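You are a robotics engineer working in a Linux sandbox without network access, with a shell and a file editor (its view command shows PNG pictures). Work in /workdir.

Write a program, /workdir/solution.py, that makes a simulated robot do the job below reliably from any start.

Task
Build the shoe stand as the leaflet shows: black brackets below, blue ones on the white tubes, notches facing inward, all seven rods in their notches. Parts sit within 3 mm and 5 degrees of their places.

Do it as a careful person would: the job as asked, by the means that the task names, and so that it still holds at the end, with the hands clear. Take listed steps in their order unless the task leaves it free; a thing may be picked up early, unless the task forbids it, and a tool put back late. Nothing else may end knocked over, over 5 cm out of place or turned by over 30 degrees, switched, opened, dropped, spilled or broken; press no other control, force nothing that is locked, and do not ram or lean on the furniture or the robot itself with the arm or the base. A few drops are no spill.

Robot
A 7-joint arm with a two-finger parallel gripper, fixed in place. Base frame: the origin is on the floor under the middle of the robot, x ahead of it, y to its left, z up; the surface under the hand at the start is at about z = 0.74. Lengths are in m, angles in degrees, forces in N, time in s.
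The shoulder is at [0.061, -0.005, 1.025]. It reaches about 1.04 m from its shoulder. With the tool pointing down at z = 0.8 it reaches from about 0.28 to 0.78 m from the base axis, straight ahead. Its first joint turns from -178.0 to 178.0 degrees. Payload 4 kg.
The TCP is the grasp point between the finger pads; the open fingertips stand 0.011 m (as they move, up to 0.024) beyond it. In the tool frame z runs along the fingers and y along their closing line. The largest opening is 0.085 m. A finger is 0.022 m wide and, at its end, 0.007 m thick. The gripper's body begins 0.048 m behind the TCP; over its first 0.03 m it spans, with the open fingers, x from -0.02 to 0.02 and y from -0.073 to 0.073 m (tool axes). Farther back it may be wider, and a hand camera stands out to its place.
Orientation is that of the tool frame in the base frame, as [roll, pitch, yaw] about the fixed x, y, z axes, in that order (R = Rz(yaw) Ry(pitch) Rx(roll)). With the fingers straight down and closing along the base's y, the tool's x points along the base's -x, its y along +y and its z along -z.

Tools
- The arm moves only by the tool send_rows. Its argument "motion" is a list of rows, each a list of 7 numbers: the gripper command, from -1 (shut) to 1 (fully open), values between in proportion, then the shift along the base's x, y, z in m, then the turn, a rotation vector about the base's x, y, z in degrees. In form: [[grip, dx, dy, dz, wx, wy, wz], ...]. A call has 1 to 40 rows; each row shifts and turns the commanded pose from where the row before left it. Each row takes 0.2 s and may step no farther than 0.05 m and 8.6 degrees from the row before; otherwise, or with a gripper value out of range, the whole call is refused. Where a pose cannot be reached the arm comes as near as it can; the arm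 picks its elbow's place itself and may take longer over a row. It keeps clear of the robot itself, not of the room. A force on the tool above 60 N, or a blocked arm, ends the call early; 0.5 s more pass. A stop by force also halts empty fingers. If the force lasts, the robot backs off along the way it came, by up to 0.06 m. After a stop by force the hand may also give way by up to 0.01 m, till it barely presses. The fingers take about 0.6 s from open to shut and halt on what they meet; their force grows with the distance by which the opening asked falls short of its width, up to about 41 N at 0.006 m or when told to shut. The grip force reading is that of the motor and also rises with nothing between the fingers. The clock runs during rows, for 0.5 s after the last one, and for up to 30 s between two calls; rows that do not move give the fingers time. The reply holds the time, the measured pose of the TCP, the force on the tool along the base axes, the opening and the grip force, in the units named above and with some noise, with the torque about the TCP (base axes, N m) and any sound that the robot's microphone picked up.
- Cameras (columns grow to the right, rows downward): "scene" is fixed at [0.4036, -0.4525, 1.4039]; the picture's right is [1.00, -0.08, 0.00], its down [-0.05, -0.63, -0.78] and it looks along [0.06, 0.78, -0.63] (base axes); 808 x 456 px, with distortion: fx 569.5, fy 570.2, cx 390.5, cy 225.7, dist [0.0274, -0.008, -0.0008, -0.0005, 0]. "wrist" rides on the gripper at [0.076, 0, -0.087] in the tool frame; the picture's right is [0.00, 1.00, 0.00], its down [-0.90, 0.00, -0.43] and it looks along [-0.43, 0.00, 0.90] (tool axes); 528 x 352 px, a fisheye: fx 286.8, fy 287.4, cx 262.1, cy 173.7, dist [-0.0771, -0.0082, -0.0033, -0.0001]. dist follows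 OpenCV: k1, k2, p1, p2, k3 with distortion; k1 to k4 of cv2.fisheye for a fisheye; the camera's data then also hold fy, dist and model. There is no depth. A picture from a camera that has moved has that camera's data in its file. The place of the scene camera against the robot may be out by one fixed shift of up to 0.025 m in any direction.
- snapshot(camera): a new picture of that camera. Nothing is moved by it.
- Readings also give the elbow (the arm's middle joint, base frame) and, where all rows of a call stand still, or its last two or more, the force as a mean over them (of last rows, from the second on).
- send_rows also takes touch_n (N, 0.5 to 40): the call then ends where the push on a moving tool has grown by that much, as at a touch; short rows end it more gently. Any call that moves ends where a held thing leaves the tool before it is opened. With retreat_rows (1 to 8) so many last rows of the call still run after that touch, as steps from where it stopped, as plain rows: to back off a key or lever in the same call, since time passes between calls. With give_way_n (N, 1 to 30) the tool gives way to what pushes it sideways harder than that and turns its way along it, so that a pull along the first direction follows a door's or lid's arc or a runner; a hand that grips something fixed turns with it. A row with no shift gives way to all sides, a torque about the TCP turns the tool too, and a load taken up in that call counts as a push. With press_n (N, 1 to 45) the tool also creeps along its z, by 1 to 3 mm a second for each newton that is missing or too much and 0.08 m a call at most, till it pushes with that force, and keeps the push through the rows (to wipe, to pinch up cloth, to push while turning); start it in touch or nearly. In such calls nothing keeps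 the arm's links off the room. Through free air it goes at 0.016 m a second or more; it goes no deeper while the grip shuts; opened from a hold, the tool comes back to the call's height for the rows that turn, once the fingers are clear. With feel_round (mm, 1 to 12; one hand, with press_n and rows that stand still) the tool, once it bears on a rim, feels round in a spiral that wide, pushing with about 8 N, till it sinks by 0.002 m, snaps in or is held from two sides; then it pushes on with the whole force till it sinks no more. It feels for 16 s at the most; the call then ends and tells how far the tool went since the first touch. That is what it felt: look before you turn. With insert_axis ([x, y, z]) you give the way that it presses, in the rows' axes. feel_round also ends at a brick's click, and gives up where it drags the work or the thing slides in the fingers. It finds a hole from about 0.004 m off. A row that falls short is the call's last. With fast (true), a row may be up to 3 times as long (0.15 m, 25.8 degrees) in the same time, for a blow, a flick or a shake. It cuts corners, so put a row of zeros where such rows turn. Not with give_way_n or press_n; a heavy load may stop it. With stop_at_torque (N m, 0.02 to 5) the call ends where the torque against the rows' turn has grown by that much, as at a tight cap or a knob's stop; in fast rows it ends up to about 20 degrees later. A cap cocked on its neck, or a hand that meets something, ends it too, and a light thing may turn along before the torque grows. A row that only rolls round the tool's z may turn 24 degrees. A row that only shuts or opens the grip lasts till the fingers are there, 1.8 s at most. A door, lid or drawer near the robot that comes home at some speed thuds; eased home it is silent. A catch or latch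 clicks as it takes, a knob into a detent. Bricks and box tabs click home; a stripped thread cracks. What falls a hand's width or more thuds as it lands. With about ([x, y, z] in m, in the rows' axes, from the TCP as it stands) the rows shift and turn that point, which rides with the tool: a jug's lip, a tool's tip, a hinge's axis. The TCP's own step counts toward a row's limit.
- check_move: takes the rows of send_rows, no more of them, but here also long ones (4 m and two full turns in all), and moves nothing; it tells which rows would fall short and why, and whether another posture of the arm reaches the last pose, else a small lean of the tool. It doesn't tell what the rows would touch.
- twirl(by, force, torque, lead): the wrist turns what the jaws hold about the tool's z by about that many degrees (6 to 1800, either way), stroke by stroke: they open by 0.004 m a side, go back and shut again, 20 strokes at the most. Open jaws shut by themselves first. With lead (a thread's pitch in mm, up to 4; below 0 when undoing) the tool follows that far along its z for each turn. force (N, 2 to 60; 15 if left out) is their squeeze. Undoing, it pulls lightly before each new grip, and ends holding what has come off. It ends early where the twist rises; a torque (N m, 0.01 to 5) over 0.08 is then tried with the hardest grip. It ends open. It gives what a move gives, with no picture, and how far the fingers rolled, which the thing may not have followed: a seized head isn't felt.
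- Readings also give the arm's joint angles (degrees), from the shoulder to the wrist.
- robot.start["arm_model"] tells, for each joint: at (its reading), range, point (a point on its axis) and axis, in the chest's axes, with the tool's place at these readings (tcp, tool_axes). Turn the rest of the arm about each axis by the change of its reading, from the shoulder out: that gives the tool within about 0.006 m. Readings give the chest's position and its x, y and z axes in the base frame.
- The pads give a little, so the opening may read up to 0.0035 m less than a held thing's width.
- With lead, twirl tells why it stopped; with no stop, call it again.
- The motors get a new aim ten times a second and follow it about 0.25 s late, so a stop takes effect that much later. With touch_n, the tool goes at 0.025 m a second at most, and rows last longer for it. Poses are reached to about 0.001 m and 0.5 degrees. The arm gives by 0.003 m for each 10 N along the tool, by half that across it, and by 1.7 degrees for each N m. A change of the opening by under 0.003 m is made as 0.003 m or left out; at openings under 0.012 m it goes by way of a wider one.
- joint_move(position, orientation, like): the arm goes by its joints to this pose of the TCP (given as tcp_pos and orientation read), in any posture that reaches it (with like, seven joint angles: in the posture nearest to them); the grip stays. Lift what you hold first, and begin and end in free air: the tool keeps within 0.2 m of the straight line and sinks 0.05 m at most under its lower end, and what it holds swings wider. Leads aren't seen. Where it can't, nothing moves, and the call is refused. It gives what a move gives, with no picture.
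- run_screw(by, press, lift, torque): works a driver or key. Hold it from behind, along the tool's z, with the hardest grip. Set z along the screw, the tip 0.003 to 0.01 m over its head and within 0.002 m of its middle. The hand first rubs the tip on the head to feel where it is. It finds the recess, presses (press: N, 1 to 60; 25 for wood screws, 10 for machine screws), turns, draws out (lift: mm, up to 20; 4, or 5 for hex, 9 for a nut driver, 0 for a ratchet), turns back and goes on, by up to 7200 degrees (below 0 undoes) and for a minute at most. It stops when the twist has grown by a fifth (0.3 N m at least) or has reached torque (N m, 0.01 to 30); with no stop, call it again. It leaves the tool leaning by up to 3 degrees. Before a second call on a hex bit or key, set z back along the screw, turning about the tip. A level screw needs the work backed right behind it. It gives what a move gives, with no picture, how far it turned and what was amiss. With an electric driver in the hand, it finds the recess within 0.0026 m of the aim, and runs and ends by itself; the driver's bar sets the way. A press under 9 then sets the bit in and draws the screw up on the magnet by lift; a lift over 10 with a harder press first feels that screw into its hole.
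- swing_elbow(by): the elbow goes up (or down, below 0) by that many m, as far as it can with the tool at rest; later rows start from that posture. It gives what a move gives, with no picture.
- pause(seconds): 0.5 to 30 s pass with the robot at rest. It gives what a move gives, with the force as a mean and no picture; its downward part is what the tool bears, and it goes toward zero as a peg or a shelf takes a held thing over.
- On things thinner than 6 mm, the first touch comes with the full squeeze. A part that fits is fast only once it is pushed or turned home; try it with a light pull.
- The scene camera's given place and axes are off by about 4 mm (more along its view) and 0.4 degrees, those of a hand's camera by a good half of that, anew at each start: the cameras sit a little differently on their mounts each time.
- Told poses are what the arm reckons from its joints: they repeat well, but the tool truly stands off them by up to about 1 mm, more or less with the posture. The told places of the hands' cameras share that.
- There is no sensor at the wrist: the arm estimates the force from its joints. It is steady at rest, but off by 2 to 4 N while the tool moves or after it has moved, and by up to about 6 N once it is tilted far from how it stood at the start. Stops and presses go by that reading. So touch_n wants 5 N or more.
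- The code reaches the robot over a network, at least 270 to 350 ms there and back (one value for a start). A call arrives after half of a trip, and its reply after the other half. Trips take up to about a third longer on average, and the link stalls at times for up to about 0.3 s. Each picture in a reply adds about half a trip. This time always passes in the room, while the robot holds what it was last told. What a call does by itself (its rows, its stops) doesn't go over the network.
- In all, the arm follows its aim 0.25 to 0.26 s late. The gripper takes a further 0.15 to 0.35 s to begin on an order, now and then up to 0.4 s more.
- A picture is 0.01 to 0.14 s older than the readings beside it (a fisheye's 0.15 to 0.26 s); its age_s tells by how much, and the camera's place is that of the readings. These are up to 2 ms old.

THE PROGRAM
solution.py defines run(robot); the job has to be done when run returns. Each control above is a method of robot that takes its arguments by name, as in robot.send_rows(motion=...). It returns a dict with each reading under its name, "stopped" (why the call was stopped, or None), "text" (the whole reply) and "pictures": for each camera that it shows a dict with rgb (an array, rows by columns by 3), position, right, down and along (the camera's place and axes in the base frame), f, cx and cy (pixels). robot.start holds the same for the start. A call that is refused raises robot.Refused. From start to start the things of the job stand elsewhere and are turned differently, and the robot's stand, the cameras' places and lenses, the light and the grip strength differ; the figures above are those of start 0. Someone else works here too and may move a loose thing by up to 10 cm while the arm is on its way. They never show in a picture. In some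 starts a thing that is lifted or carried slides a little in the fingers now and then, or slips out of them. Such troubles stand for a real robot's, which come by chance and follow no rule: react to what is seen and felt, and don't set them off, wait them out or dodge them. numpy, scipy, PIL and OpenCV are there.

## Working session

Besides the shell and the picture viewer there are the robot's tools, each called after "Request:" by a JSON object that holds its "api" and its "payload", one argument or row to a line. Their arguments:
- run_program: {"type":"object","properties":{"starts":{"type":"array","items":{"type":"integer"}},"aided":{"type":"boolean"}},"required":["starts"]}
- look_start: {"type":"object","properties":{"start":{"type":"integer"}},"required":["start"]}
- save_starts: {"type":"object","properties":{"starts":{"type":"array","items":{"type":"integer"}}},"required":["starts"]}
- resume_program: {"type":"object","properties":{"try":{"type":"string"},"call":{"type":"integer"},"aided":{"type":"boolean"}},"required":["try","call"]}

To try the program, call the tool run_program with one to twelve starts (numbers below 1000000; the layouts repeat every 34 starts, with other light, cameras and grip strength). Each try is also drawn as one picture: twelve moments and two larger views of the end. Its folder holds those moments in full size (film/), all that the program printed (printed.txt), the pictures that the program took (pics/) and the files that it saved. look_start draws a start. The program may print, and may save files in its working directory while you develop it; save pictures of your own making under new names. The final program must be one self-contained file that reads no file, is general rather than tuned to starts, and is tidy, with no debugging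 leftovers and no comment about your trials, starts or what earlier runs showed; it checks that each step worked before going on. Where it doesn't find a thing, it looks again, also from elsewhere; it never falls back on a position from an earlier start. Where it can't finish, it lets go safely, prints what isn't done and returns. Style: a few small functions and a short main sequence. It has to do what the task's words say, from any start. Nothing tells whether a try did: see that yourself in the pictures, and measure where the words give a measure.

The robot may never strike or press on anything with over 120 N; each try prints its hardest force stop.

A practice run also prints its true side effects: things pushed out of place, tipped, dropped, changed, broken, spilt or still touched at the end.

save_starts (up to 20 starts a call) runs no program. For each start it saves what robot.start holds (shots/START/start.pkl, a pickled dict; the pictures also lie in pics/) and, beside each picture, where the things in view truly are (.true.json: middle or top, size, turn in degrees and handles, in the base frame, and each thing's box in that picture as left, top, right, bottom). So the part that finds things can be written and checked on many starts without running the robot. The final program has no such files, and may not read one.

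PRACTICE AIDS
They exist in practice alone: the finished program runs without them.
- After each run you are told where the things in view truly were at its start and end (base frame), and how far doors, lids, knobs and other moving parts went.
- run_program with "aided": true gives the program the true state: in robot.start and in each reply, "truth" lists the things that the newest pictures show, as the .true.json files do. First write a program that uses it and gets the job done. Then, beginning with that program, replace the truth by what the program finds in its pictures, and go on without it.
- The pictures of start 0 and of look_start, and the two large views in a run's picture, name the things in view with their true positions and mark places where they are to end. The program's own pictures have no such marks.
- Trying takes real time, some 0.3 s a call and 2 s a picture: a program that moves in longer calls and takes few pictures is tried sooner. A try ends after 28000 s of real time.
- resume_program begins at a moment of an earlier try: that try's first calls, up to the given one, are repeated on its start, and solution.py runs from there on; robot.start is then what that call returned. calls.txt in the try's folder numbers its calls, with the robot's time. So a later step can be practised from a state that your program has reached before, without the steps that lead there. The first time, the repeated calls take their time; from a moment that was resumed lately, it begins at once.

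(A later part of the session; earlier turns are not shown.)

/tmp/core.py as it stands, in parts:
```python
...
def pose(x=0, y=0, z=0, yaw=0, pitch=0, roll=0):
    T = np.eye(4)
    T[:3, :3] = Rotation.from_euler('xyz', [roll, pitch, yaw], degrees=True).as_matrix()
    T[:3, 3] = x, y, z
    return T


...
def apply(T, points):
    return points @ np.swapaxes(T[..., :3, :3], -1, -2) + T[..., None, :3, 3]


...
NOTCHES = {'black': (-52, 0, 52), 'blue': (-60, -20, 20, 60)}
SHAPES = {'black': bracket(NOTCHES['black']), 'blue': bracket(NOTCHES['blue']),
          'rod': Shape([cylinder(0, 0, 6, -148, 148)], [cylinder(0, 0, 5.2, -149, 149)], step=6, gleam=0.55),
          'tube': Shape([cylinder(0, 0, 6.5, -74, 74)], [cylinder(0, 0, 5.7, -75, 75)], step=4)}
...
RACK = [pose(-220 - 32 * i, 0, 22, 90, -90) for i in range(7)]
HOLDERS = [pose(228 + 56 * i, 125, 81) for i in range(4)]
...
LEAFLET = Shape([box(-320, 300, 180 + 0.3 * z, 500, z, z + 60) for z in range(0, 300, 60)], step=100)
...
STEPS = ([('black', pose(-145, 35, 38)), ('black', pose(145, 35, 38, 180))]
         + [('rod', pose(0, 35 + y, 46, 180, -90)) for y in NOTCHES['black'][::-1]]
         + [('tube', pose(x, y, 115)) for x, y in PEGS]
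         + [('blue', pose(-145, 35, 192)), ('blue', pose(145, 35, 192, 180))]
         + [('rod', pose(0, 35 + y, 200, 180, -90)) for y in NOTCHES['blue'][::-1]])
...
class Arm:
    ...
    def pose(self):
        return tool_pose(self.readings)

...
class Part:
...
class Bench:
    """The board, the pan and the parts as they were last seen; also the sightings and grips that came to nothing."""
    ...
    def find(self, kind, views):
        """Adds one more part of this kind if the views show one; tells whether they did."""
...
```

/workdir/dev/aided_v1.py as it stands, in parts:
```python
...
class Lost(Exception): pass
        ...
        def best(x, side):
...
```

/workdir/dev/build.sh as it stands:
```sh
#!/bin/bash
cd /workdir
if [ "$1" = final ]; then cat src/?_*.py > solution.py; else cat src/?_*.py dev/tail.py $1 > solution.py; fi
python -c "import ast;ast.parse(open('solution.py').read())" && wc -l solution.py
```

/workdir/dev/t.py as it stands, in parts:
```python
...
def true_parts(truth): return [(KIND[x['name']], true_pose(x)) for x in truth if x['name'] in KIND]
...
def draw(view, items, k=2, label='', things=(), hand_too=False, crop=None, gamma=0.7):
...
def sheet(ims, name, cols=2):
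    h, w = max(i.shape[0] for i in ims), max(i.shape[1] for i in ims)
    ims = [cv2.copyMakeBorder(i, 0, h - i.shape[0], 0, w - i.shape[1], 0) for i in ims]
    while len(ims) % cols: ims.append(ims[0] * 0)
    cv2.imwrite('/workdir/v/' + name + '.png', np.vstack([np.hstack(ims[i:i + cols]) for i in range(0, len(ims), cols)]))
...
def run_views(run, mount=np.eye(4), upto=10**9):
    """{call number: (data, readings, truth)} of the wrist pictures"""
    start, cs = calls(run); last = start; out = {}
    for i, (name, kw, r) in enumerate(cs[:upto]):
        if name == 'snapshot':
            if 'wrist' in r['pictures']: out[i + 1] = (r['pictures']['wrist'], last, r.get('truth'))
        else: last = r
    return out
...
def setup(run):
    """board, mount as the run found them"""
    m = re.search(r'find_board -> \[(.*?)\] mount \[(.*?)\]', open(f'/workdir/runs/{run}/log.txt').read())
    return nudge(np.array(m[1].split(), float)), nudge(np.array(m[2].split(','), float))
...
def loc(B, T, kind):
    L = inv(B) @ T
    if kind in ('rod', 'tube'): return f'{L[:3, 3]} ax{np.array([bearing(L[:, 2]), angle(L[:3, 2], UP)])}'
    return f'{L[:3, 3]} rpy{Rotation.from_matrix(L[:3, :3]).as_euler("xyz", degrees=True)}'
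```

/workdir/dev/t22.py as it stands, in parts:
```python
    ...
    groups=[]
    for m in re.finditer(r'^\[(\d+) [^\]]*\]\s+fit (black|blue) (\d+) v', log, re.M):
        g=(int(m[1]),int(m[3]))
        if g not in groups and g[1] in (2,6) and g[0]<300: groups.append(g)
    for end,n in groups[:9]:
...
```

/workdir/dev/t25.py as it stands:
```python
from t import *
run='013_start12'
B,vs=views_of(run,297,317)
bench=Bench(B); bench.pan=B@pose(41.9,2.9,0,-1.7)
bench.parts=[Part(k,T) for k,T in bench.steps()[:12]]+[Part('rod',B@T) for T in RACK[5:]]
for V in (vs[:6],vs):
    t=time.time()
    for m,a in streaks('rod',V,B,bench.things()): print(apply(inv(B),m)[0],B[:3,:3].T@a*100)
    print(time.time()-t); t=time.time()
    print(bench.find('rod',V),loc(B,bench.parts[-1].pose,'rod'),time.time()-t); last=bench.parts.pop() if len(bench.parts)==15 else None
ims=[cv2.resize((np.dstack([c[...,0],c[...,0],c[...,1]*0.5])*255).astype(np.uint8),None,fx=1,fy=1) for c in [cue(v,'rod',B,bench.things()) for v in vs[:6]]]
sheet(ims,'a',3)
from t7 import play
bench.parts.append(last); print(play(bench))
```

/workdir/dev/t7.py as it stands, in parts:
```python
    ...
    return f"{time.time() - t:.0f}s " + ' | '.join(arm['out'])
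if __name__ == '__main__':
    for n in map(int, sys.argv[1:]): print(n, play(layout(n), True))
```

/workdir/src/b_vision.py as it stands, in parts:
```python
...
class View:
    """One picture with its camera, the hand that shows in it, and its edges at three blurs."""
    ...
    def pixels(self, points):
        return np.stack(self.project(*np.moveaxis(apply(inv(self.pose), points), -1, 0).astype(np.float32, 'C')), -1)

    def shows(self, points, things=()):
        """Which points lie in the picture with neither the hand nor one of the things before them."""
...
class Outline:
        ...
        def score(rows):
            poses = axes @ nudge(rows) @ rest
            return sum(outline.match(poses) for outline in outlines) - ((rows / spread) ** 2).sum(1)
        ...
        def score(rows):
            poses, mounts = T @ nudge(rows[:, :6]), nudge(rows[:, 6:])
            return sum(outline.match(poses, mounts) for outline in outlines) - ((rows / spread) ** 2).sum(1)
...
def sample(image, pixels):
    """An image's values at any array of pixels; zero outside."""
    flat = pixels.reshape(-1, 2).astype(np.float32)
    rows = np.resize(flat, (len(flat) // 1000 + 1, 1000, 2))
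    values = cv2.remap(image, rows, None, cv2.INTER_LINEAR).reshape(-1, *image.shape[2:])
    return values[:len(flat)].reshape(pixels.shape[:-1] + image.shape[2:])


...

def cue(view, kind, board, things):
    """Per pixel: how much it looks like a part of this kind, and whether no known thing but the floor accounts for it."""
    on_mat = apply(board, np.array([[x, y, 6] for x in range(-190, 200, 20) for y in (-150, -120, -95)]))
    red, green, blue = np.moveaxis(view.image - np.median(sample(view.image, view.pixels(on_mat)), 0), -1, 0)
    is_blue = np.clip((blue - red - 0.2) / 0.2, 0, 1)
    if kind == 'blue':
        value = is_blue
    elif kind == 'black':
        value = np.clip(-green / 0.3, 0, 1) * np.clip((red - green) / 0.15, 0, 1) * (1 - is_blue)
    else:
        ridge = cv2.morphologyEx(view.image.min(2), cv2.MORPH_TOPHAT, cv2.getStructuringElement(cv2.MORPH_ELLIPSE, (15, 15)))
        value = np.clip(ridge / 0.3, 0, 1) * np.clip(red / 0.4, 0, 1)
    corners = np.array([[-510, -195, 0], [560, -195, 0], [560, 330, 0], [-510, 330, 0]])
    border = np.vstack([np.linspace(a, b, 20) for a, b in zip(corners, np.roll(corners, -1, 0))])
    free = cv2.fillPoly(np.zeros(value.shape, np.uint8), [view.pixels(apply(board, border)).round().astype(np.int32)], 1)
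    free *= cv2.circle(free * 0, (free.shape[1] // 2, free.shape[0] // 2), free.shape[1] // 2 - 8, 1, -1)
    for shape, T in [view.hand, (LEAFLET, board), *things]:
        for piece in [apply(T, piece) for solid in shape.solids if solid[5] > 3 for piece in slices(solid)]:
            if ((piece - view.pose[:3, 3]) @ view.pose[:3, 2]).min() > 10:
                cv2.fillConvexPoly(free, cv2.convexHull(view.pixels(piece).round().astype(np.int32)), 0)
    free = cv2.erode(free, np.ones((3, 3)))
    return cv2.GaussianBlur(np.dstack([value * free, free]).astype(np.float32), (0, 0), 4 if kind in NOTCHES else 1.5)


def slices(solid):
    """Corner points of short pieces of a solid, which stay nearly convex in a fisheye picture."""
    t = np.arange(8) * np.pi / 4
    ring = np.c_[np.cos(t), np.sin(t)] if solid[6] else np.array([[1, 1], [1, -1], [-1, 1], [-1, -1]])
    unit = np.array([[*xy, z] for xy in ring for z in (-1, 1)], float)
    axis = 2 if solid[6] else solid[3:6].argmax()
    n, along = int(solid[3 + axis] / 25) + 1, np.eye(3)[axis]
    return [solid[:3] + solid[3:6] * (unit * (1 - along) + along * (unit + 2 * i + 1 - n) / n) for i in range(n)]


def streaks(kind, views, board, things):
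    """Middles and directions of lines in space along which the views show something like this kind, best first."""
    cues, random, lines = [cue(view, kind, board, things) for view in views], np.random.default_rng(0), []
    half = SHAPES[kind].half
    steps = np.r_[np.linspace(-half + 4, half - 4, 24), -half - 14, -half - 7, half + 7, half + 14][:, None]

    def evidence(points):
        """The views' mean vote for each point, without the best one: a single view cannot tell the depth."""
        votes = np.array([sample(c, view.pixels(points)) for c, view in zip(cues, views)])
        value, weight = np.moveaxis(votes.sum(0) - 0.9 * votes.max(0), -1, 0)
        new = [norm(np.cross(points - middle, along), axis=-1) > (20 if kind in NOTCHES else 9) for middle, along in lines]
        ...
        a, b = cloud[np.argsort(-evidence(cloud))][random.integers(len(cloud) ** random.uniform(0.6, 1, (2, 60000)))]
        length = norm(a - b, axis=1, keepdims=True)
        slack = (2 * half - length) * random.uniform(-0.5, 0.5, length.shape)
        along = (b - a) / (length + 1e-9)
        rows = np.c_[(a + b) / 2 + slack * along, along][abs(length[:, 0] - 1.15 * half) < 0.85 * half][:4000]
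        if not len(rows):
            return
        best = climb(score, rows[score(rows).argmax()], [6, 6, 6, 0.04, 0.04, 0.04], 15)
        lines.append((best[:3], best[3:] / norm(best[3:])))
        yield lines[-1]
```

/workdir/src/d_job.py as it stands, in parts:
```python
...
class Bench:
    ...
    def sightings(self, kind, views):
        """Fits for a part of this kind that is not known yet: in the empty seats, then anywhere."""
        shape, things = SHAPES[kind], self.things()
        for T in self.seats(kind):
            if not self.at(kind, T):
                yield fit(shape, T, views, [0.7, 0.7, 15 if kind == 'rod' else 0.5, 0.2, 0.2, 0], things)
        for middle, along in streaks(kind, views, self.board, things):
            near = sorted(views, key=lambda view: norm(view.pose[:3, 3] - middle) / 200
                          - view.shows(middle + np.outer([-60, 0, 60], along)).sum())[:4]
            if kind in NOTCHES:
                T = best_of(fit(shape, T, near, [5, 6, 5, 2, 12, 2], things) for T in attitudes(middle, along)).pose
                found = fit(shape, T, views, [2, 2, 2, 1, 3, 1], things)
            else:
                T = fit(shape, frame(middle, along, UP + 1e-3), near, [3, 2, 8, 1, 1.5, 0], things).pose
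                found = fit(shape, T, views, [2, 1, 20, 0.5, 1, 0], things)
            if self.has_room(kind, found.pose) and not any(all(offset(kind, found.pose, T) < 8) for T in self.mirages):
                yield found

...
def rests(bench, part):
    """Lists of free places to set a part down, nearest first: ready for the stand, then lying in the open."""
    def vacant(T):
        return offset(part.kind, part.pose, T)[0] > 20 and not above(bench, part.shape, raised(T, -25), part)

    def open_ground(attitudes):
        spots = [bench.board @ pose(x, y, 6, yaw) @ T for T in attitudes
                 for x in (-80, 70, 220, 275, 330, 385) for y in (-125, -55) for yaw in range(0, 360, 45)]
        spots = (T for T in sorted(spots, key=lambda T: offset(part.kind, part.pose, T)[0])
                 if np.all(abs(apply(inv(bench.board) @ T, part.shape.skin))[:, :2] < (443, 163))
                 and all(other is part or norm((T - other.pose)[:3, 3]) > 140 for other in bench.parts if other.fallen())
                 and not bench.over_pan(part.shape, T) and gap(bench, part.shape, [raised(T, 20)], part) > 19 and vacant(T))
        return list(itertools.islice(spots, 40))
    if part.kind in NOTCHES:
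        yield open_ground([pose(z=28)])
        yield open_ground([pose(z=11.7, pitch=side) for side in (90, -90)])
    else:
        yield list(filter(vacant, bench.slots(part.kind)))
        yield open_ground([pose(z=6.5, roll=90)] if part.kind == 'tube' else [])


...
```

View /workdir/v/a.png

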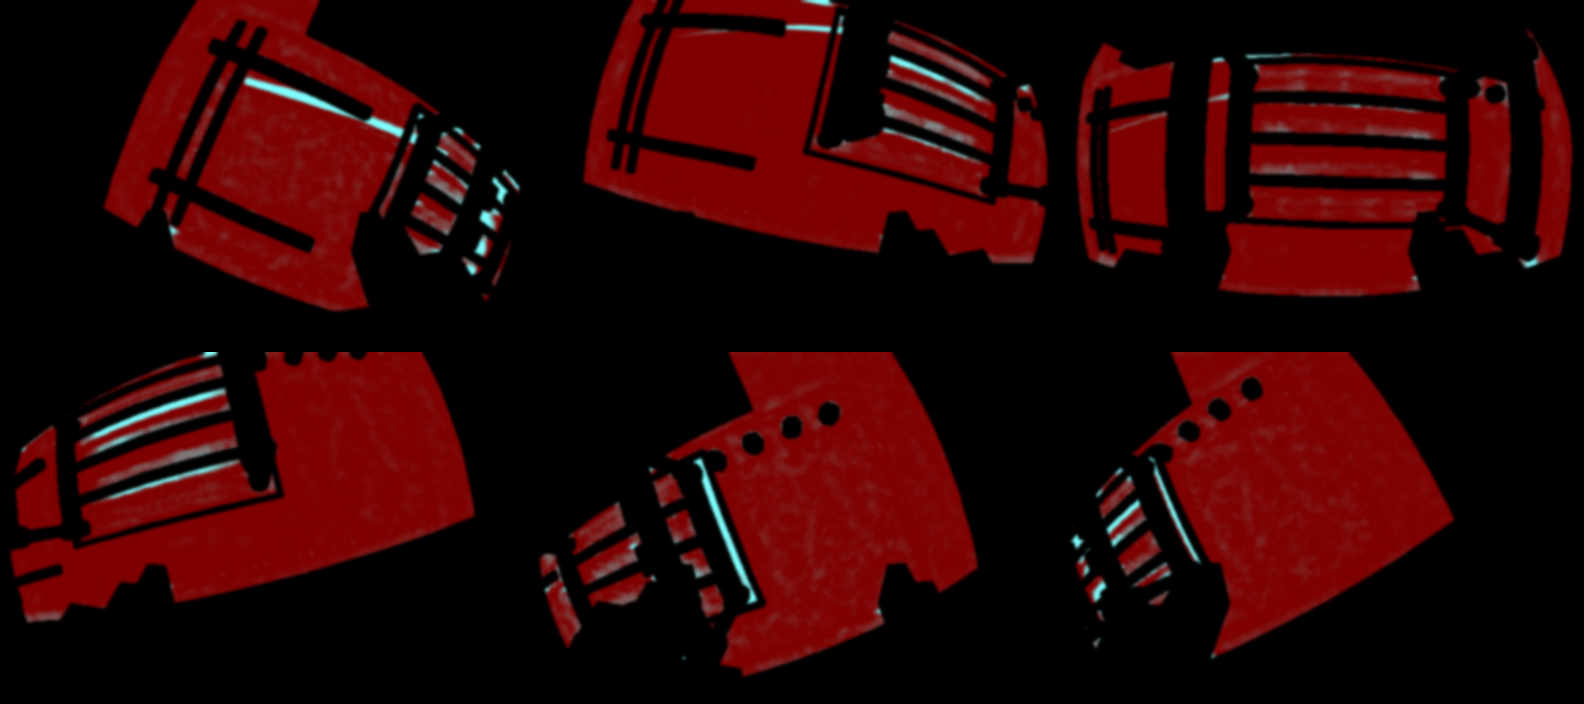

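```bash
cd /workdir/dev && cat > t26.py <<'E'
from t import *
ims=[]
for run in ['013_start12','013_start16','013_start8','013_start9','013_start11','013_start13']:
    B,M=setup(run); rv=run_views(run); ks=sorted(rv)
    ks=[k for k in ks if 293<=k<=310][:6] if run.endswith('12') else ks[-6:]
    P=B@pose(41.9,2.9,0,-1.7) if run.endswith('12') else B
    for k in ks[1:4:2]:
        v=View(*rv[k][:2],M); g=v.image.min(2)
        pts=apply(P,np.array([[x,y,10] for x in range(-120,121,6) for y in range(-70,141,3)]))
        things=[(SHAPES[kk],P@T) for kk,T in STEPS]
        f=sample(g,v.pixels(pts[v.shows(pts,things)]))
        pr=apply(P,np.array([[x,y,46] for x in range(-120,121,6) for y in (-17,35)]))
        r=sample(cv2.dilate(g,np.ones((5,5))),v.pixels(pr[v.shows(pr,things[5:])]))
        mat=np.median(sample(g,v.pixels(apply(B,np.array([[x, y, 6] for x in range(-190, 200, 20) for y in (-150, -120, -95)])))))
        m=np.median(f)
        print(run,k,'floor med-mat %.2f'%(m-mat),'floor pct',np.round(np.percentile(f-m,[10,75,90,98]),2).tolist(),'rod',np.round(np.percentile(r-m,[10,50,90]),2).tolist())
    ims.append(draw(v,[],1,run))
sheet(ims,'a',3)
E
python t26.py
```

```text
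013_start12 299 floor med-mat 0.42 floor pct [-0.36, 0.07, 0.11, 0.14] rod [0.11, 0.22, 0.43]
013_start12 303 floor med-mat 0.41 floor pct [-0.41, 0.09, 0.17, 0.23] rod [0.01, 0.42, 0.58]
013_start16 324 floor med-mat 0.38 floor pct [-0.15, 0.09, 0.15, 0.18] rod [0.19, 0.49, 0.58]
013_start16 328 floor med-mat 0.28 floor pct [-0.25, 0.09, 0.17, 0.26] rod [-0.08, 0.3, 0.56]
013_start8 322 floor med-mat 0.49 floor pct [-0.2, 0.08, 0.12, 0.16] rod [0.2, 0.41, 0.42]
013_start8 326 floor med-mat 0.35 floor pct [-0.31, 0.12, 0.17, 0.24] rod [-0.05, 0.36, 0.53]
013_start9 322 floor med-mat 0.40 floor pct [-0.27, 0.09, 0.14, 0.19] rod [0.21, 0.28, 0.29]
013_start9 326 floor med-mat 0.31 floor pct [-0.36, 0.13, 0.17, 0.21] rod [-0.0, 0.31, 0.35]
013_start11 322 floor med-mat 0.38 floor pct [-0.3, 0.1, 0.14, 0.19] rod [0.2, 0.43, 0.47]
013_start11 326 floor med-mat 0.32 floor pct [-0.38, 0.12, 0.18, 0.24] rod [-0.05, 0.32, 0.51]
013_start13 323 floor med-mat 0.40 floor pct [-0.37, 0.07, 0.1, 0.14] rod [0.17, 0.37, 0.49]
013_start13 327 floor med-mat 0.31 floor pct [-0.39, 0.13, 0.18, 0.24] rod [0.08, 0.37, 0.55]
```

View /workdir/v/a.png

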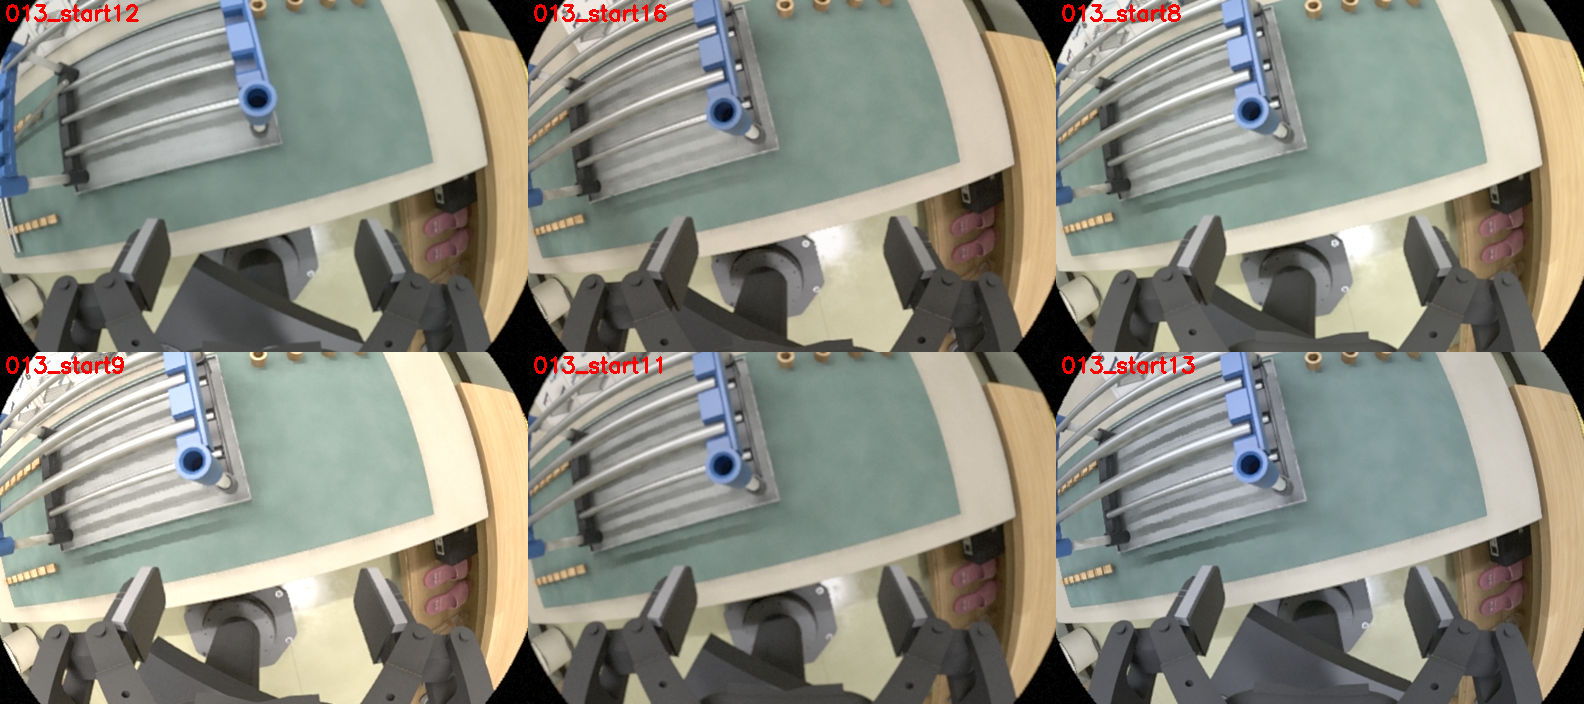

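```bash
cd /workdir && python - <<'E'
p='src/b_vision.py'; s=open(p).read()
old=s[s.index('def cue('):s.index('def slices(')]
new='''def region(view, T, x0, x1, y0, y1, z):
    """The mask of a level rectangle in the frame T."""
    corners = np.array([[x0, y0, z], [x1, y0, z], [x1, y1, z], [x0, y1, z]])
    border = np.vstack([np.linspace(a, b, 20) for a, b in zip(corners, np.roll(corners, -1, 0))])
    return cv2.fillPoly(np.zeros(view.image.shape[:2], np.uint8), [view.pixels(apply(T, border)).round().astype(np.int32)], 1)


def unexplained(view, board, things):
    """The mask of the table and the pan's floor where no known thing shows."""
    free = region(view, board, -510, 560, -195, 330, 0)
    free *= cv2.circle(free * 0, (free.shape[1] // 2, free.shape[0] // 2), free.shape[1] // 2 - 8, 1, -1)
    for shape, T in [view.hand, (LEAFLET, board), *things]:
        for piece in [apply(T, piece) for solid in shape.solids if solid[5] > 3 for piece in slices(solid)]:
            if ((piece - view.pose[:3, 3]) @ view.pose[:3, 2]).min() > 10:
                cv2.fillConvexPoly(free, cv2.convexHull(view.pixels(piece).round().astype(np.int32)), 0)
    return cv2.erode(free, np.ones((3, 3)))


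def cue(view, kind, board, pan, things):
    """Per pixel: how much it looks like an unknown part of this kind, and whether one could show there."""
    free, floor = unexplained(view, board, things), region(view, pan, -170, 170, -80, 150, 10)
    on_mat = apply(board, np.array([[x, y, 6] for x in range(-190, 200, 20) for y in (-150, -120, -95)]))
    red, green, blue = np.moveaxis(view.image - np.median(sample(view.image, view.pixels(on_mat)), 0), -1, 0)
    is_blue = np.clip((blue - red - 0.2) / 0.2, 0, 1)
    if kind == 'blue':
        value = is_blue
    elif kind == 'black':
        value = np.clip(-green / 0.3, 0, 1) * np.clip((red - green) / 0.15, 0, 1) * (1 - is_blue)
    else:
        ridge = cv2.morphologyEx(view.image.min(2), cv2.MORPH_TOPHAT, cv2.getStructuringElement(cv2.MORPH_ELLIPSE, (15, 15)))
        lit_floor = np.percentile(np.append(red[floor * free > 0], 1), 85)
        value = np.clip(ridge / 0.3, 0, 1) * np.clip(np.where(floor, (red - lit_floor - 0.04) / 0.12, red / 0.4), 0, 1)
    return cv2.GaussianBlur(np.dstack([value * free, free]).astype(np.float32), (0, 0), 4 if kind in NOTCHES else 1.5)


'''
s=s.replace(old,new)
s=s.replace("def streaks(kind, views, board, things):","def streaks(kind, views, board, pan, things):").replace("[cue(view, kind, board, things) for view in views]","[cue(view, kind, board, pan, things) for view in views]")
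s=s.replace('''        lines.append((best[:3], best[3:] / norm(best[3:])))
''','''        if score(best[None]) < 0.12:
            return
        lines.append((best[:3], best[3:] / norm(best[3:])))
''')
open(p,'w').write(s)
p='src/d_job.py'; s=open(p).read()
s=s.replace("streaks(kind, views, self.board, things)","streaks(kind, views, self.board, self.pan, things)")
s=s.replace("yield open_ground([pose(z=6.5, roll=90)] if part.kind == 'tube' else [])","yield open_ground([pose(z=6.2, roll=90)])")
open(p,'w').write(s)
E
cd dev && sed -i "s/streaks('rod',V,B,/streaks('rod',V,B,bench.pan,/; s/cue(v,'rod',B,/cue(v,'rod',B,bench.pan,/" t25.py && sed -i 's/^run=/_c=core.climb\ndef cl(score,st,sp,*a):\n    r=_c(score,st,sp,*a)\n    if len(a)==1: print("   score",score(r[None]).round(2).tolist(),end=" ")\n    return r\ncore.climb=cl\nrun=/' t25.py && python t25.py
```

```text
   score [0.24] [-223.3   80.8   45.9] [97.3  8.1 21.7]
   score [0.23] [-221.1   85.    35.8] [-97.   -7.8 -23.2]
   score [0.21] [-215.    78.3   56.5] [97.4  7.7 21.4]
   score [0.19] [-183.6   91.9   36.3] [96.8  8.2 23.5]
   score [0.17] [-256.3   72.6   59.2] [98.1  5.7 18.5]
   score [0.16] [-248.3   70.5   70.9] [-98.4  -4.4 -17. ]
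   score [0.14] [ 24.7 152.   42.6] [ 97.7   9.2 -19.4]
   score [0.14] [ 26. 144.  59.] [ 97.3   8.2 -21.7]
0.89530348777771
   score [0.24] True [-223.8   82.7   39.5] ax[ 4.9 78.7] 1.2286639213562012
   score [0.42] [-225.5   82.1   42.7] [-97.4  -8.5 -20.9]
   score [0.39] [-220.5   84.6   34.7] [-97.3  -9.2 -21.2]
   score [0.37] [-229.4   80.1   50.9] [-97.6  -7.4 -20.6]
   score [0.3] [-194.    89.    31.5] [97.2  9.8 21.3]
   score [0.29] [-234.4   79.    59.1] [97.6  7.4 20.6]
   score [0.21] [-246.8   77.6   65.8] [97.5  8.2 20.8]
   score [0.19] [-153.8   94.3   31.2] [-97.2 -10.2 -21.4]
   score [0.15] [-251.6   68.2   70.1] [98.8  8.2 13.2]
1.2815542221069336
   score [0.42] True [-223.8   82.6   39.8] ax[-175.1  101.4] 2.0344982147216797
15s rod c3.1 to [  70. -125.   12.] | blu c0.0 to [330. -55.  34.] | rod c0.0 to [-220.    0.   22.] | blu c0.0 | rod c3.1 | rod c0.0 | rod c0.0 | rod c0.0
```

View /workdir/v/a.png

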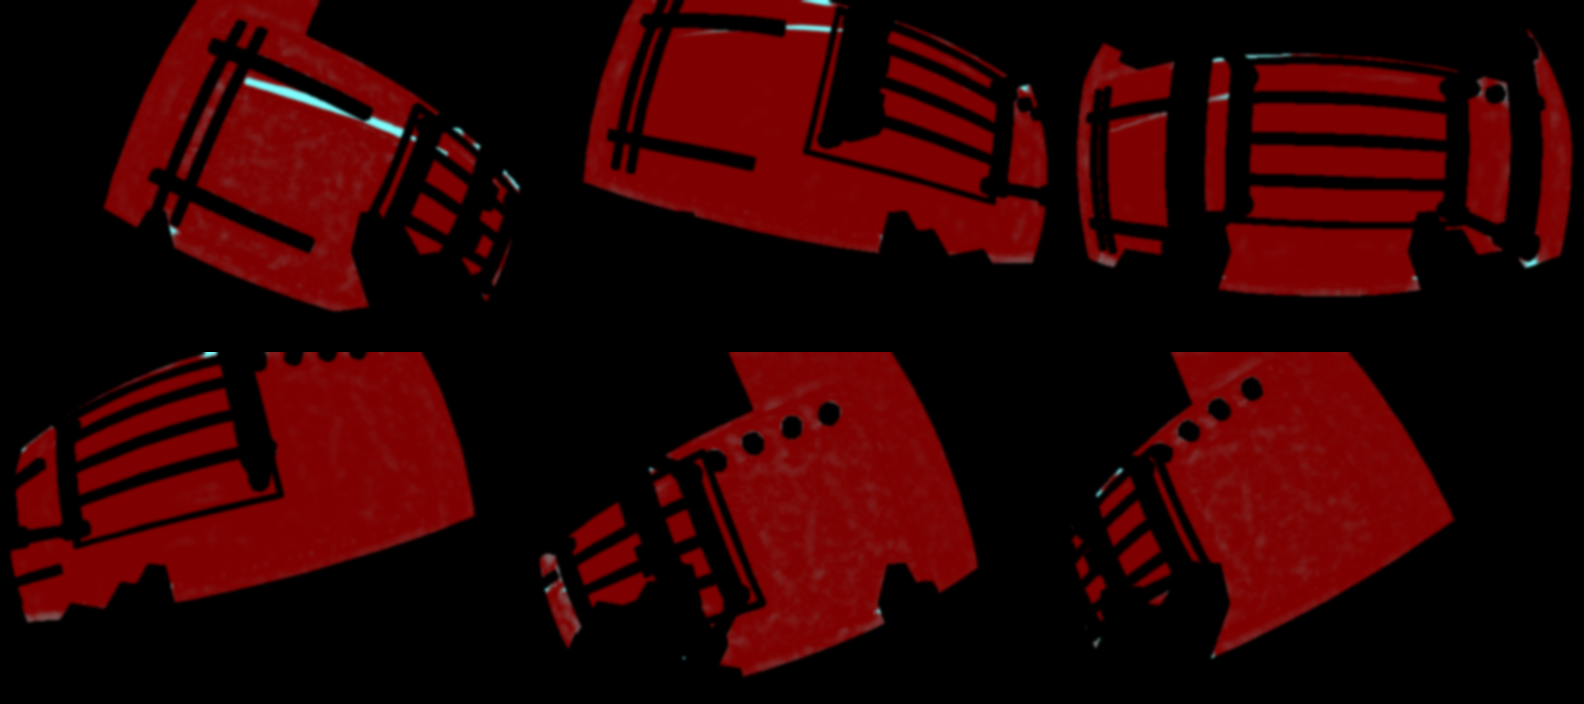

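```bash
cd /workdir; echo "DROP = 0.25" > dev/exp3.py && dev/build.sh dev/exp3.py
```

```text
1175 solution.py
```

Request:
{"api": "run_program", "payload": {
  "starts": [15,17,18,20,24,30],
  "aided": true
}}

```text
start 15: the program ran to its end; ended at 1958 s after 1038 calls; force stops 0; side effects: none; picture: runs/015_start15/film.png
truly, at the start (base frame, m): lower bracket middle [0.51, 0.159, 0.774], turned -45.0 degrees; lower bracket middle [0.569, 0.132, 0.774], turned 135.0 degrees; shelf rod middle [0.244, 0.52, 0.762], turned 45.0 degrees; shelf rod middle [0.221, 0.542, 0.762], turned 45.0 degrees; shelf rod middle [0.199, 0.565, 0.762], turned 45.0 degrees; upright tube middle [0.649, 0.291, 0.821], turned -45.0 degrees; upright tube middle [0.689, 0.252, 0.821], turned -45.0 degrees; upright tube middle [0.728, 0.212, 0.821], turned -45.0 degrees; upright tube middle [0.768, 0.173, 0.821], turned -45.0 degrees; upper bracket middle [0.608, 0.092, 0.774], turned -45.0 degrees; upper bracket middle [0.752, 0.1, 0.774], turned 135.0 degrees; shelf rod middle [0.176, 0.588, 0.762], turned 45.0 degrees; shelf rod middle [0.153, 0.61, 0.762], turned 45.0 degrees; shelf rod middle [0.131, 0.633, 0.762], turned 45.0 degrees; shelf rod middle [0.108, 0.655, 0.762], turned 45.0 degrees
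truly, at the end (base frame, m): lower bracket middle [0.32, 0.489, 0.778], turned -46.0 degrees; lower bracket middle [0.569, 0.132, 0.774], turned 135.0 degrees; shelf rod middle [0.394, 0.454, 0.786], turned 106.0 degrees; shelf rod middle [0.221, 0.543, 0.762], turned 45.0 degrees; shelf rod middle [0.199, 0.565, 0.762], turned 45.0 degrees; upright tube middle [0.649, 0.291, 0.821], turned -45.0 degrees; upright tube middle [0.689, 0.252, 0.821], turned -45.0 degrees; upright tube middle [0.728, 0.212, 0.821], turned -45.0 degrees; upright tube middle [0.768, 0.173, 0.821], turned -45.0 degrees; upper bracket middle [0.522, 0.281, 0.778], turned 134.0 degrees; upper bracket middle [0.752, 0.1, 0.774], turned 135.0 degrees; shelf rod middle [0.176, 0.588, 0.762], turned 45.0 degrees; shelf rod middle [0.153, 0.61, 0.762], turned 45.0 degrees; shelf rod middle [0.131, 0.633, 0.762], turned 45.0 degrees; shelf rod middle [0.108, 0.656, 0.762], turned 45.0 degrees; base pan middle [0.421, 0.385, 0.76], turned -46.0 degrees
Looking again: stopped in row 1: the held thing left the tool; the commanded pose is now the measured one
Looking again: stopped in row 4: the held thing left the tool; the commanded pose is now the measured one
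Looking again: the held thing left the tool (dev)
Looking again: the held thing left the tool (dev)
Looking again: the held thing left the tool (dev)
Looking again: the held thing left the tool (dev)
Looking again: the held thing left the tool (dev)
Looking again: the held thing left the tool (dev)
Looking again: the held thing left the tool (dev)
Looking again: the held thing left the tool (dev)
Looking again: the held thing left the tool (dev)
Looking again: stopped in row 1: the held thing left the tool; the commanded pose is now the measured one
Looking again: the held thing left the tool (dev)
Looking again: stopped in row 5: the held thing left the tool; the commanded pose is now the measured one
Not done: rod, rod, rod, tube, tube, tube, tube, blue, blue, rod, rod, rod, rod

start 17: the program ran to its end; ended at 2457 s after 1306 calls; force stops 0; side effects: none; picture: runs/015_start17/film.png
truly, at the start (base frame, m): lower bracket middle [0.557, 0.191, 0.774], turned -37.0 degrees; lower bracket middle [0.604, 0.167, 0.774], turned 135.0 degrees; shelf rod middle [0.279, 0.555, 0.762], turned 45.0 degrees; shelf rod middle [0.257, 0.578, 0.762], turned 45.0 degrees; shelf rod middle [0.234, 0.6, 0.762], turned 45.0 degrees; upright tube middle [0.684, 0.327, 0.821], turned -45.0 degrees; upright tube middle [0.724, 0.287, 0.821], turned -45.0 degrees; upright tube middle [0.764, 0.247, 0.821], turned -45.0 degrees; upright tube middle [0.803, 0.208, 0.821], turned -45.0 degrees; upper bracket middle [0.643, 0.127, 0.774], turned -45.0 degrees; upper bracket middle [0.704, 0.081, 0.774], turned 130.0 degrees; shelf rod middle [0.211, 0.623, 0.762], turned 45.0 degrees; shelf rod middle [0.189, 0.646, 0.762], turned 45.0 degrees; shelf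 rod middle [0.166, 0.668, 0.762], turned 45.0 degrees; shelf rod middle [0.144, 0.691, 0.762], turned 45.0 degrees; shoe stand kit board middle [0.435, 0.4, 0.755], turned -45.0 degrees
truly, at the end (base frame, m): lower bracket middle [0.354, 0.524, 0.778], turned -46.0 degrees; lower bracket middle [0.604, 0.167, 0.774], turned 135.0 degrees; shelf rod middle [0.257, 0.576, 0.762], turned 45.0 degrees; shelf rod middle [0.235, 0.6, 0.762], turned 45.0 degrees; shelf rod middle [0.281, 0.556, 0.762], turned -135.0 degrees; upright tube middle [0.684, 0.327, 0.821], turned -48.0 degrees; upright tube middle [0.29, 0.461, 0.855], turned -18.0 degrees; upright tube middle [0.493, 0.253, 0.855], turned -44.0 degrees; upright tube middle [0.763, 0.248, 0.821], turned -56.0 degrees; upper bracket middle [0.557, 0.316, 0.778], turned 134.0 degrees; upper bracket middle [0.704, 0.081, 0.774], turned 130.0 degrees; shelf rod middle [0.211, 0.623, 0.762], turned 45.0 degrees; shelf rod middle [0.189, 0.646, 0.762], turned 45.0 degrees; shelf rod middle [0.166, 0.668, 0.762], turned 45.0 degrees; shelf rod middle [0.144, 0.691, 0.762], turned 45.0 degrees; shoe stand kit board middle [0.435, 0.4, 0.755], turned -45.0 degrees
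Looking again: the held thing left the tool (dev)
Looking again: the held thing left the tool (dev)
Looking again: the held thing left the tool (dev)
Looking again: the held thing left the tool (dev)
Looking again: the held thing left the tool (dev)
Looking again: stopped in row 6: the held thing left the tool; the commanded pose is now the measured one
Looking again: the held thing left the tool (dev)
Looking again: the tube cannot be taken
Looking again: the held thing left the tool (dev)
Looking again: the rod is not where it was
Looking again: the held thing left the tool (dev)
Looking again: the held thing left the tool (dev)
Looking again: the held thing left the tool (dev)
Looking again: the held thing left the tool (dev)
Not done: rod, rod, rod, tube, tube, blue, blue, rod, rod, rod, rod

start 18: the program ran to its end; ended at 2009 s after 1091 calls; force stops 0; side effects: none; picture: runs/015_start18/film.png
truly, at the start (base frame, m): lower bracket middle [0.529, 0.242, 0.774], turned -45.0 degrees; lower bracket middle [0.569, 0.202, 0.774], turned 135.0 degrees; shelf rod middle [0.244, 0.59, 0.762], turned 45.0 degrees; shelf rod middle [0.221, 0.613, 0.762], turned 45.0 degrees; shelf rod middle [0.199, 0.636, 0.762], turned 45.0 degrees; upright tube middle [0.649, 0.362, 0.821], turned -45.0 degrees; upright tube middle [0.689, 0.322, 0.821], turned -45.0 degrees; upright tube middle [0.728, 0.283, 0.821], turned -45.0 degrees; upright tube middle [0.768, 0.243, 0.821], turned -45.0 degrees; upper bracket middle [0.608, 0.163, 0.774], turned -45.0 degrees; upper bracket middle [0.658, 0.118, 0.774], turned 146.0 degrees; shelf rod middle [0.176, 0.658, 0.762], turned 45.0 degrees; shelf rod middle [0.153, 0.681, 0.762], turned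 45.0 degrees; shelf rod middle [0.131, 0.704, 0.762], turned 45.0 degrees; shelf rod middle [0.108, 0.726, 0.762], turned 45.0 degrees; shoe stand kit board middle [0.4, 0.435, 0.755], turned -45.0 degrees
truly, at the end (base frame, m): lower bracket middle [0.32, 0.561, 0.778], turned -46.0 degrees; lower bracket middle [0.569, 0.202, 0.774], turned 135.0 degrees; shelf rod middle [0.329, 0.497, 0.784], turned 69.0 degrees; shelf rod middle [0.461, 0.495, 0.786], turned 136.0 degrees; shelf rod middle [0.199, 0.636, 0.762], turned 45.0 degrees; upright tube middle [0.649, 0.362, 0.821], turned -45.0 degrees; upright tube middle [0.689, 0.322, 0.821], turned -45.0 degrees; upright tube middle [0.728, 0.283, 0.821], turned -45.0 degrees; upright tube middle [0.768, 0.243, 0.821], turned -45.0 degrees; upper bracket middle [0.522, 0.352, 0.778], turned 134.0 degrees; upper bracket middle [0.658, 0.118, 0.774], turned 146.0 degrees; shelf rod middle [0.176, 0.658, 0.762], turned 45.0 degrees; shelf rod middle [0.153, 0.681, 0.762], turned 45.0 degrees; shelf rod middle [0.131, 0.704, 0.762], turned 45.0 degrees; shelf rod middle [0.108, 0.726, 0.762], turned 45.0 degrees; shoe stand kit board middle [0.4, 0.435, 0.755], turned -45.0 degrees
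Looking again: the held thing left the tool (dev)
Looking again: the held thing left the tool (dev)
Looking again: the fingers met something beside the rod
Looking again: the fingers met something beside the rod
Looking again: the held thing left the tool (dev)
Looking again: the held thing left the tool (dev)
Looking again: the held thing left the tool (dev)
Looking again: the held thing left the tool (dev)
Looking again: the held thing left the tool (dev)
Looking again: the held thing left the tool (dev)
Looking again: the held thing left the tool (dev)
Looking again: the held thing left the tool (dev)
Looking again: the held thing left the tool (dev)
Not done: rod, rod, tube, tube, tube, tube, blue, blue, rod, rod, rod, rod

start 20: the program ran to its end; ended at 715 s after 389 calls; force stops 0; side effects: none; picture: runs/015_start20/film.png
truly, at the start (base frame, m): lower bracket middle [0.423, 0.206, 0.774], turned -45.0 degrees; lower bracket middle [0.479, 0.195, 0.774], turned 141.0 degrees; shelf rod middle [0.138, 0.555, 0.762], turned 45.0 degrees; shelf rod middle [0.115, 0.578, 0.762], turned 45.0 degrees; shelf rod middle [0.093, 0.6, 0.762], turned 45.0 degrees; upright tube middle [0.543, 0.327, 0.821], turned -45.0 degrees; upright tube middle [0.583, 0.287, 0.821], turned -45.0 degrees; upright tube middle [0.622, 0.247, 0.821], turned -45.0 degrees; upright tube middle [0.662, 0.208, 0.821], turned -45.0 degrees; upper bracket middle [0.502, 0.127, 0.774], turned -45.0 degrees; upper bracket middle [0.591, 0.088, 0.771], turned 160.0 degrees; shelf rod middle [0.07, 0.623, 0.762], turned 45.0 degrees; shelf rod middle [0.047, 0.646, 0.762], turned 45.0 degrees; shelf rod middle [0.025, 0.668, 0.762], turned 45.0 degrees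; shelf rod middle [0.002, 0.691, 0.762], turned 45.0 degrees; base pan middle [0.318, 0.424, 0.76], turned -45.0 degrees
truly, at the end (base frame, m): lower bracket middle [0.216, 0.527, 0.778], turned -45.0 degrees; lower bracket middle [0.421, 0.321, 0.778], turned 135.0 degrees; shelf rod middle [0.355, 0.461, 0.786], turned 135.0 degrees; shelf rod middle [0.318, 0.424, 0.786], turned 135.0 degrees; shelf rod middle [0.281, 0.388, 0.786], turned 135.0 degrees; upright tube middle [0.279, 0.59, 0.855], turned -15.0 degrees; upright tube middle [0.152, 0.463, 0.855], turned 14.0 degrees; upright tube middle [0.357, 0.258, 0.855], turned -46.0 degrees; upright tube middle [0.484, 0.385, 0.855], turned 1.0 degrees; upper bracket middle [0.215, 0.526, 0.932], turned -45.0 degrees; upper bracket middle [0.421, 0.321, 0.932], turned 135.0 degrees; shelf rod middle [0.361, 0.467, 0.94], turned 135.0 degrees; shelf rod middle [0.332, 0.438, 0.94], turned 135.0 degrees; shelf rod middle [0.304, 0.41, 0.94], turned 135.0 degrees; shelf rod middle [0.276, 0.381, 0.94], turned 135.0 degrees
Looking again: the held thing left the tool (dev)
Looking again: the held thing left the tool (dev)
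The shoe stand is built.

start 24: the program ran to its end; ended at 1873 s after 1038 calls; force stops 0; side effects: none; picture: runs/015_start24/film.png
truly, at the start (base frame, m): lower bracket middle [0.395, -0.303, 0.774], turned -90.0 degrees; lower bracket middle [0.395, -0.359, 0.774], turned 90.0 degrees; shelf rod middle [0.44, 0.145, 0.762], turned 0.0 degrees; shelf rod middle [0.44, 0.177, 0.762], turned 0.0 degrees; shelf rod middle [0.44, 0.209, 0.762], turned 0.0 degrees; upright tube middle [0.565, -0.303, 0.821], turned -90.0 degrees; upright tube middle [0.565, -0.359, 0.821], turned -90.0 degrees; upright tube middle [0.565, -0.415, 0.821], turned -90.0 degrees; upright tube middle [0.565, -0.471, 0.821], turned -90.0 degrees; upper bracket middle [0.395, -0.415, 0.774], turned -90.0 degrees; upper bracket middle [0.395, -0.471, 0.774], turned 90.0 degrees; shelf rod middle [0.44, 0.241, 0.762], turned 0.0 degrees; shelf rod middle [0.44, 0.273, 0.762], turned 0.0 degrees; shelf rod middle [0.44, 0.305, 0.762], turned 0.0 degrees; shelf rod middle [0.44, 0.337, 0.762], turned 0.0 degrees; shoe stand kit board middle [0.44, -0.075, 0.755], turned -90.0 degrees
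truly, at the end (base frame, m): lower bracket middle [0.473, 0.069, 0.778], turned -92.0 degrees; lower bracket middle [0.395, -0.359, 0.774], turned 90.0 degrees; shelf rod middle [0.447, 0.128, 0.758], turned -9.0 degrees; shelf rod middle [0.435, 0.103, 0.756], turned 177.0 degrees; shelf rod middle [0.44, 0.21, 0.762], turned 0.0 degrees; upright tube middle [0.565, -0.303, 0.821], turned -90.0 degrees; upright tube middle [0.565, -0.359, 0.821], turned -90.0 degrees; upright tube middle [0.565, -0.415, 0.821], turned -90.0 degrees; upright tube middle [0.565, -0.471, 0.821], turned -90.0 degrees; upper bracket middle [0.463, -0.22, 0.778], turned 88.0 degrees; upper bracket middle [0.395, -0.471, 0.774], turned 90.0 degrees; shelf rod middle [0.44, 0.241, 0.762], turned 0.0 degrees; shelf rod middle [0.44, 0.273, 0.762], turned 0.0 degrees; shelf rod middle [0.44, 0.305, 0.762], turned 0.0 degrees; shelf rod middle [0.44, 0.337, 0.762], turned 0.0 degrees; shoe stand kit board middle [0.44, -0.075, 0.755], turned -90.0 degrees
Looking again: the held thing left the tool (dev)
Looking again: the fingers met something beside the rod
Looking again: the held thing left the tool (dev)
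Looking again: the fingers met something beside the rod
Looking again: the held thing left the tool (dev)
Looking again: the held thing left the tool (dev)
Looking again: the held thing left the tool (dev)
Looking again: the arm fell short
Not done: rod, rod, rod, tube, tube, tube, tube, blue, blue, rod, rod, rod, rod

start 30: the program ran to its end; ended at 4159 s after 2239 calls; force stops 0; side effects: none; picture: runs/015_start30/film.png
truly, at the start (base frame, m): lower bracket middle [0.529, 0.242, 0.774], turned -45.0 degrees; lower bracket middle [0.569, 0.202, 0.774], turned 135.0 degrees; shelf rod middle [0.244, 0.59, 0.762], turned 45.0 degrees; shelf rod middle [0.221, 0.613, 0.762], turned 45.0 degrees; shelf rod middle [0.199, 0.636, 0.762], turned 45.0 degrees; upright tube middle [0.649, 0.362, 0.821], turned -45.0 degrees; upright tube middle [0.689, 0.322, 0.821], turned -45.0 degrees; upright tube middle [0.728, 0.283, 0.821], turned -45.0 degrees; upright tube middle [0.768, 0.243, 0.821], turned -45.0 degrees; upper bracket middle [0.608, 0.163, 0.774], turned -45.0 degrees; upper bracket middle [0.685, 0.101, 0.774], turned -42.0 degrees; shelf rod middle [0.176, 0.658, 0.762], turned 45.0 degrees; shelf rod middle [0.153, 0.681, 0.762], turned 45.0 degrees; shelf rod middle [0.131, 0.704, 0.762], turned 45.0 degrees; shelf rod middle [0.108, 0.726, 0.762], turned 45.0 degrees; shoe stand kit board middle [0.4, 0.435, 0.755], turned -45.0 degrees
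truly, at the end (base frame, m): lower bracket middle [0.321, 0.562, 0.778], turned -45.0 degrees; lower bracket middle [0.569, 0.202, 0.774], turned 135.0 degrees; shelf rod middle [0.391, 0.425, 0.794], turned 136.0 degrees; shelf rod middle [0.463, 0.499, 0.786], turned 137.0 degrees; shelf rod middle [0.361, 0.505, 0.803], turned 105.0 degrees; upright tube middle [0.385, 0.626, 0.855], turned -24.0 degrees; upright tube middle [0.257, 0.498, 0.855], turned -15.0 degrees; upright tube middle [0.695, 0.479, 0.747], turned 106.0 degrees; upright tube middle [0.649, 0.362, 0.821], turned 40.0 degrees; upper bracket middle [0.527, 0.357, 0.778], turned 135.0 degrees; upper bracket middle [0.676, 0.109, 0.774], turned -43.0 degrees; shelf rod middle [0.176, 0.659, 0.762], turned 45.0 degrees; shelf rod middle [0.153, 0.681, 0.762], turned 45.0 degrees; shelf rod middle [0.131, 0.704, 0.762], turned 45.0 degrees; shelf rod middle [0.108, 0.726, 0.762], turned 45.0 degrees; base pan middle [0.424, 0.46, 0.76], turned -45.0 degrees
Looking again: the held thing left the tool (dev)
Looking again: the held thing left the tool (dev)
Looking again: the held thing left the tool (dev)
Looking again: the held thing left the tool (dev)
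Looking again: the held thing left the tool (dev)
Looking again: the held thing left the tool (dev)
Looking again: the held thing left the tool (dev)
Looking again: the held thing left the tool (dev)
Looking again: the held thing left the tool (dev)
Looking again: the held thing left the tool (dev)
Looking again: the held thing left the tool (dev)
Looking again: the held thing left the tool (dev)
Looking again: the held thing left the tool (dev)
Looking again: the held thing left the tool (dev)
Looking again: the fingers missed the tube
Looking again: the held thing left the tool (dev)
Looking again: the fingers missed the tube
Looking again: the held thing left the tool (dev)
Looking again: the fingers missed the tube
Looking again: the held thing left the tool (dev)
Looking again: the held thing left the tool (dev)
Not done: rod, rod, tube, tube, blue, blue, rod, rod, rod, rod
```

```bash
cd /workdir; cd dev && grep -E "survey ->|^     (OFF|MISSED|stray)" ../runs/015_start24/log.txt | head -5 | cut -c1-150; cat > t27.py <<'E'
from t import *
def first_survey(run):
    B,M=setup(run); rv=run_views(run,upto=45); log=open(f'/workdir/runs/{run}/log.txt').read()
    lo=int(re.search(r'\[(\d+) [^\n]*survey \n',log)[1]); ks=[k for k in rv if k>lo][:6]
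    tr={(x['name'],*x['centre']):x for k in ks for x in rv[k][2] or []}
    return B,[View(*rv[k][:2],M) for k in ks],[(k,T) for k,T in true_parts(tr.values()) if k in NOTCHES]
if __name__=='__main__':
    B,vs,tr=first_survey(sys.argv[1])
    bench=Bench(B); bench.parts=[Part('rod',B@T) for T in RACK]+[Part('tube',B@T) for T in HOLDERS]
    _c=core.climb
    def cl(score,st,sp,*a):
        r=_c(score,st,sp,*a)
        if len(a)==1: print("   score",score(r[None]).round(2).tolist(),apply(inv(B),r[:3])[0],B[:3,:3].T@r[3:]*100)
        return r
    core.climb=cl
    ims=[]
    for i in range(2):
        ims+=[(np.dstack([c[...,0],c[...,0],c[...,1]*0.5])*255).astype(np.uint8) for c in [cue(v,'black',B,B,bench.things()) for v in vs[3:6]]]
        print(bench.find('black',vs),loc(B,bench.parts[-1].pose,'black'))
    sheet([draw(v,[],1) for v in vs[3:6]]+ims,'a',3)
E
python t27.py 015_start24
```

```text
[38 t92 c65] survey -> 14 parts, undone 15 pan [-0.  0.  0.] rpy[0. 0. 0.]
     OFF black [339.7 -45.   41.3] rpy[179.9  -1.2   0.1] true [284.2 -44.9  33.4] yaw -180 tilt 0
     MISSED black true [284.2 -44.9  33.4] yaw -180 tilt 0
     MISSED blue true [340.2 -44.9  33.4] yaw 0 tilt 0
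[121 t262 c96] survey -> 13 parts, undone 13 pan [-0.  0.  0.] rpy[0. 0. 0.]
   score [0.34] [287.4 -46.7  41.1] [ -2.2 102.5   4.7]
   score [0.32] [223.1 -46.   54.4] [  0.7 102.8   1.6]
   score [0.32] [297.6 -48.8  23.3] [ -2.2 101.5   5.2]
   score [0.32] [275.7 -45.8  57.6] [ -1.1 100.3   5.6]
   score [0.29] [217.3 -46.8  73.7] [   2.2 -108.1   -1.3]
   score [0.29] [232.9 -43.5  36.8] [  -0.6 -101.2   -1.4]
   score [0.27] [222.7 -46.1  99.7] [  -0.9 -107.4   -7.5]
   score [0.28] [305.6 -44.8   5. ] [-1.8 95.5  5.1]
True [227.9 -45.4  32.8] rpy[ 0.  -0.1 -0.2]
   score [0.34] [288.7 -46.   39.8] [ -2.4 100.7   4.5]
   score [0.32] [276.3 -47.4  55.7] [-0.4 97.3  5.4]
   score [0.32] [298.2 -42.7  22.3] [-2.1 98.1  4.4]
   score [0.27] [306.8 -42.7   4.1] [   2.9 -114.6   -5. ]
   score [0.24] [252.9 -52.3  77. ] [  19.7 -100.5   -7.9]
   score [0.21] [232.5 -43.7  92.9] [-8.2 98.3 11.2]
   score [0.19] [326.8 -38.5   5. ] [ -2.9 103.6   5.5]
True [339.6 -45.6  41.6] rpy[179.8  -1.1   0.1]
```

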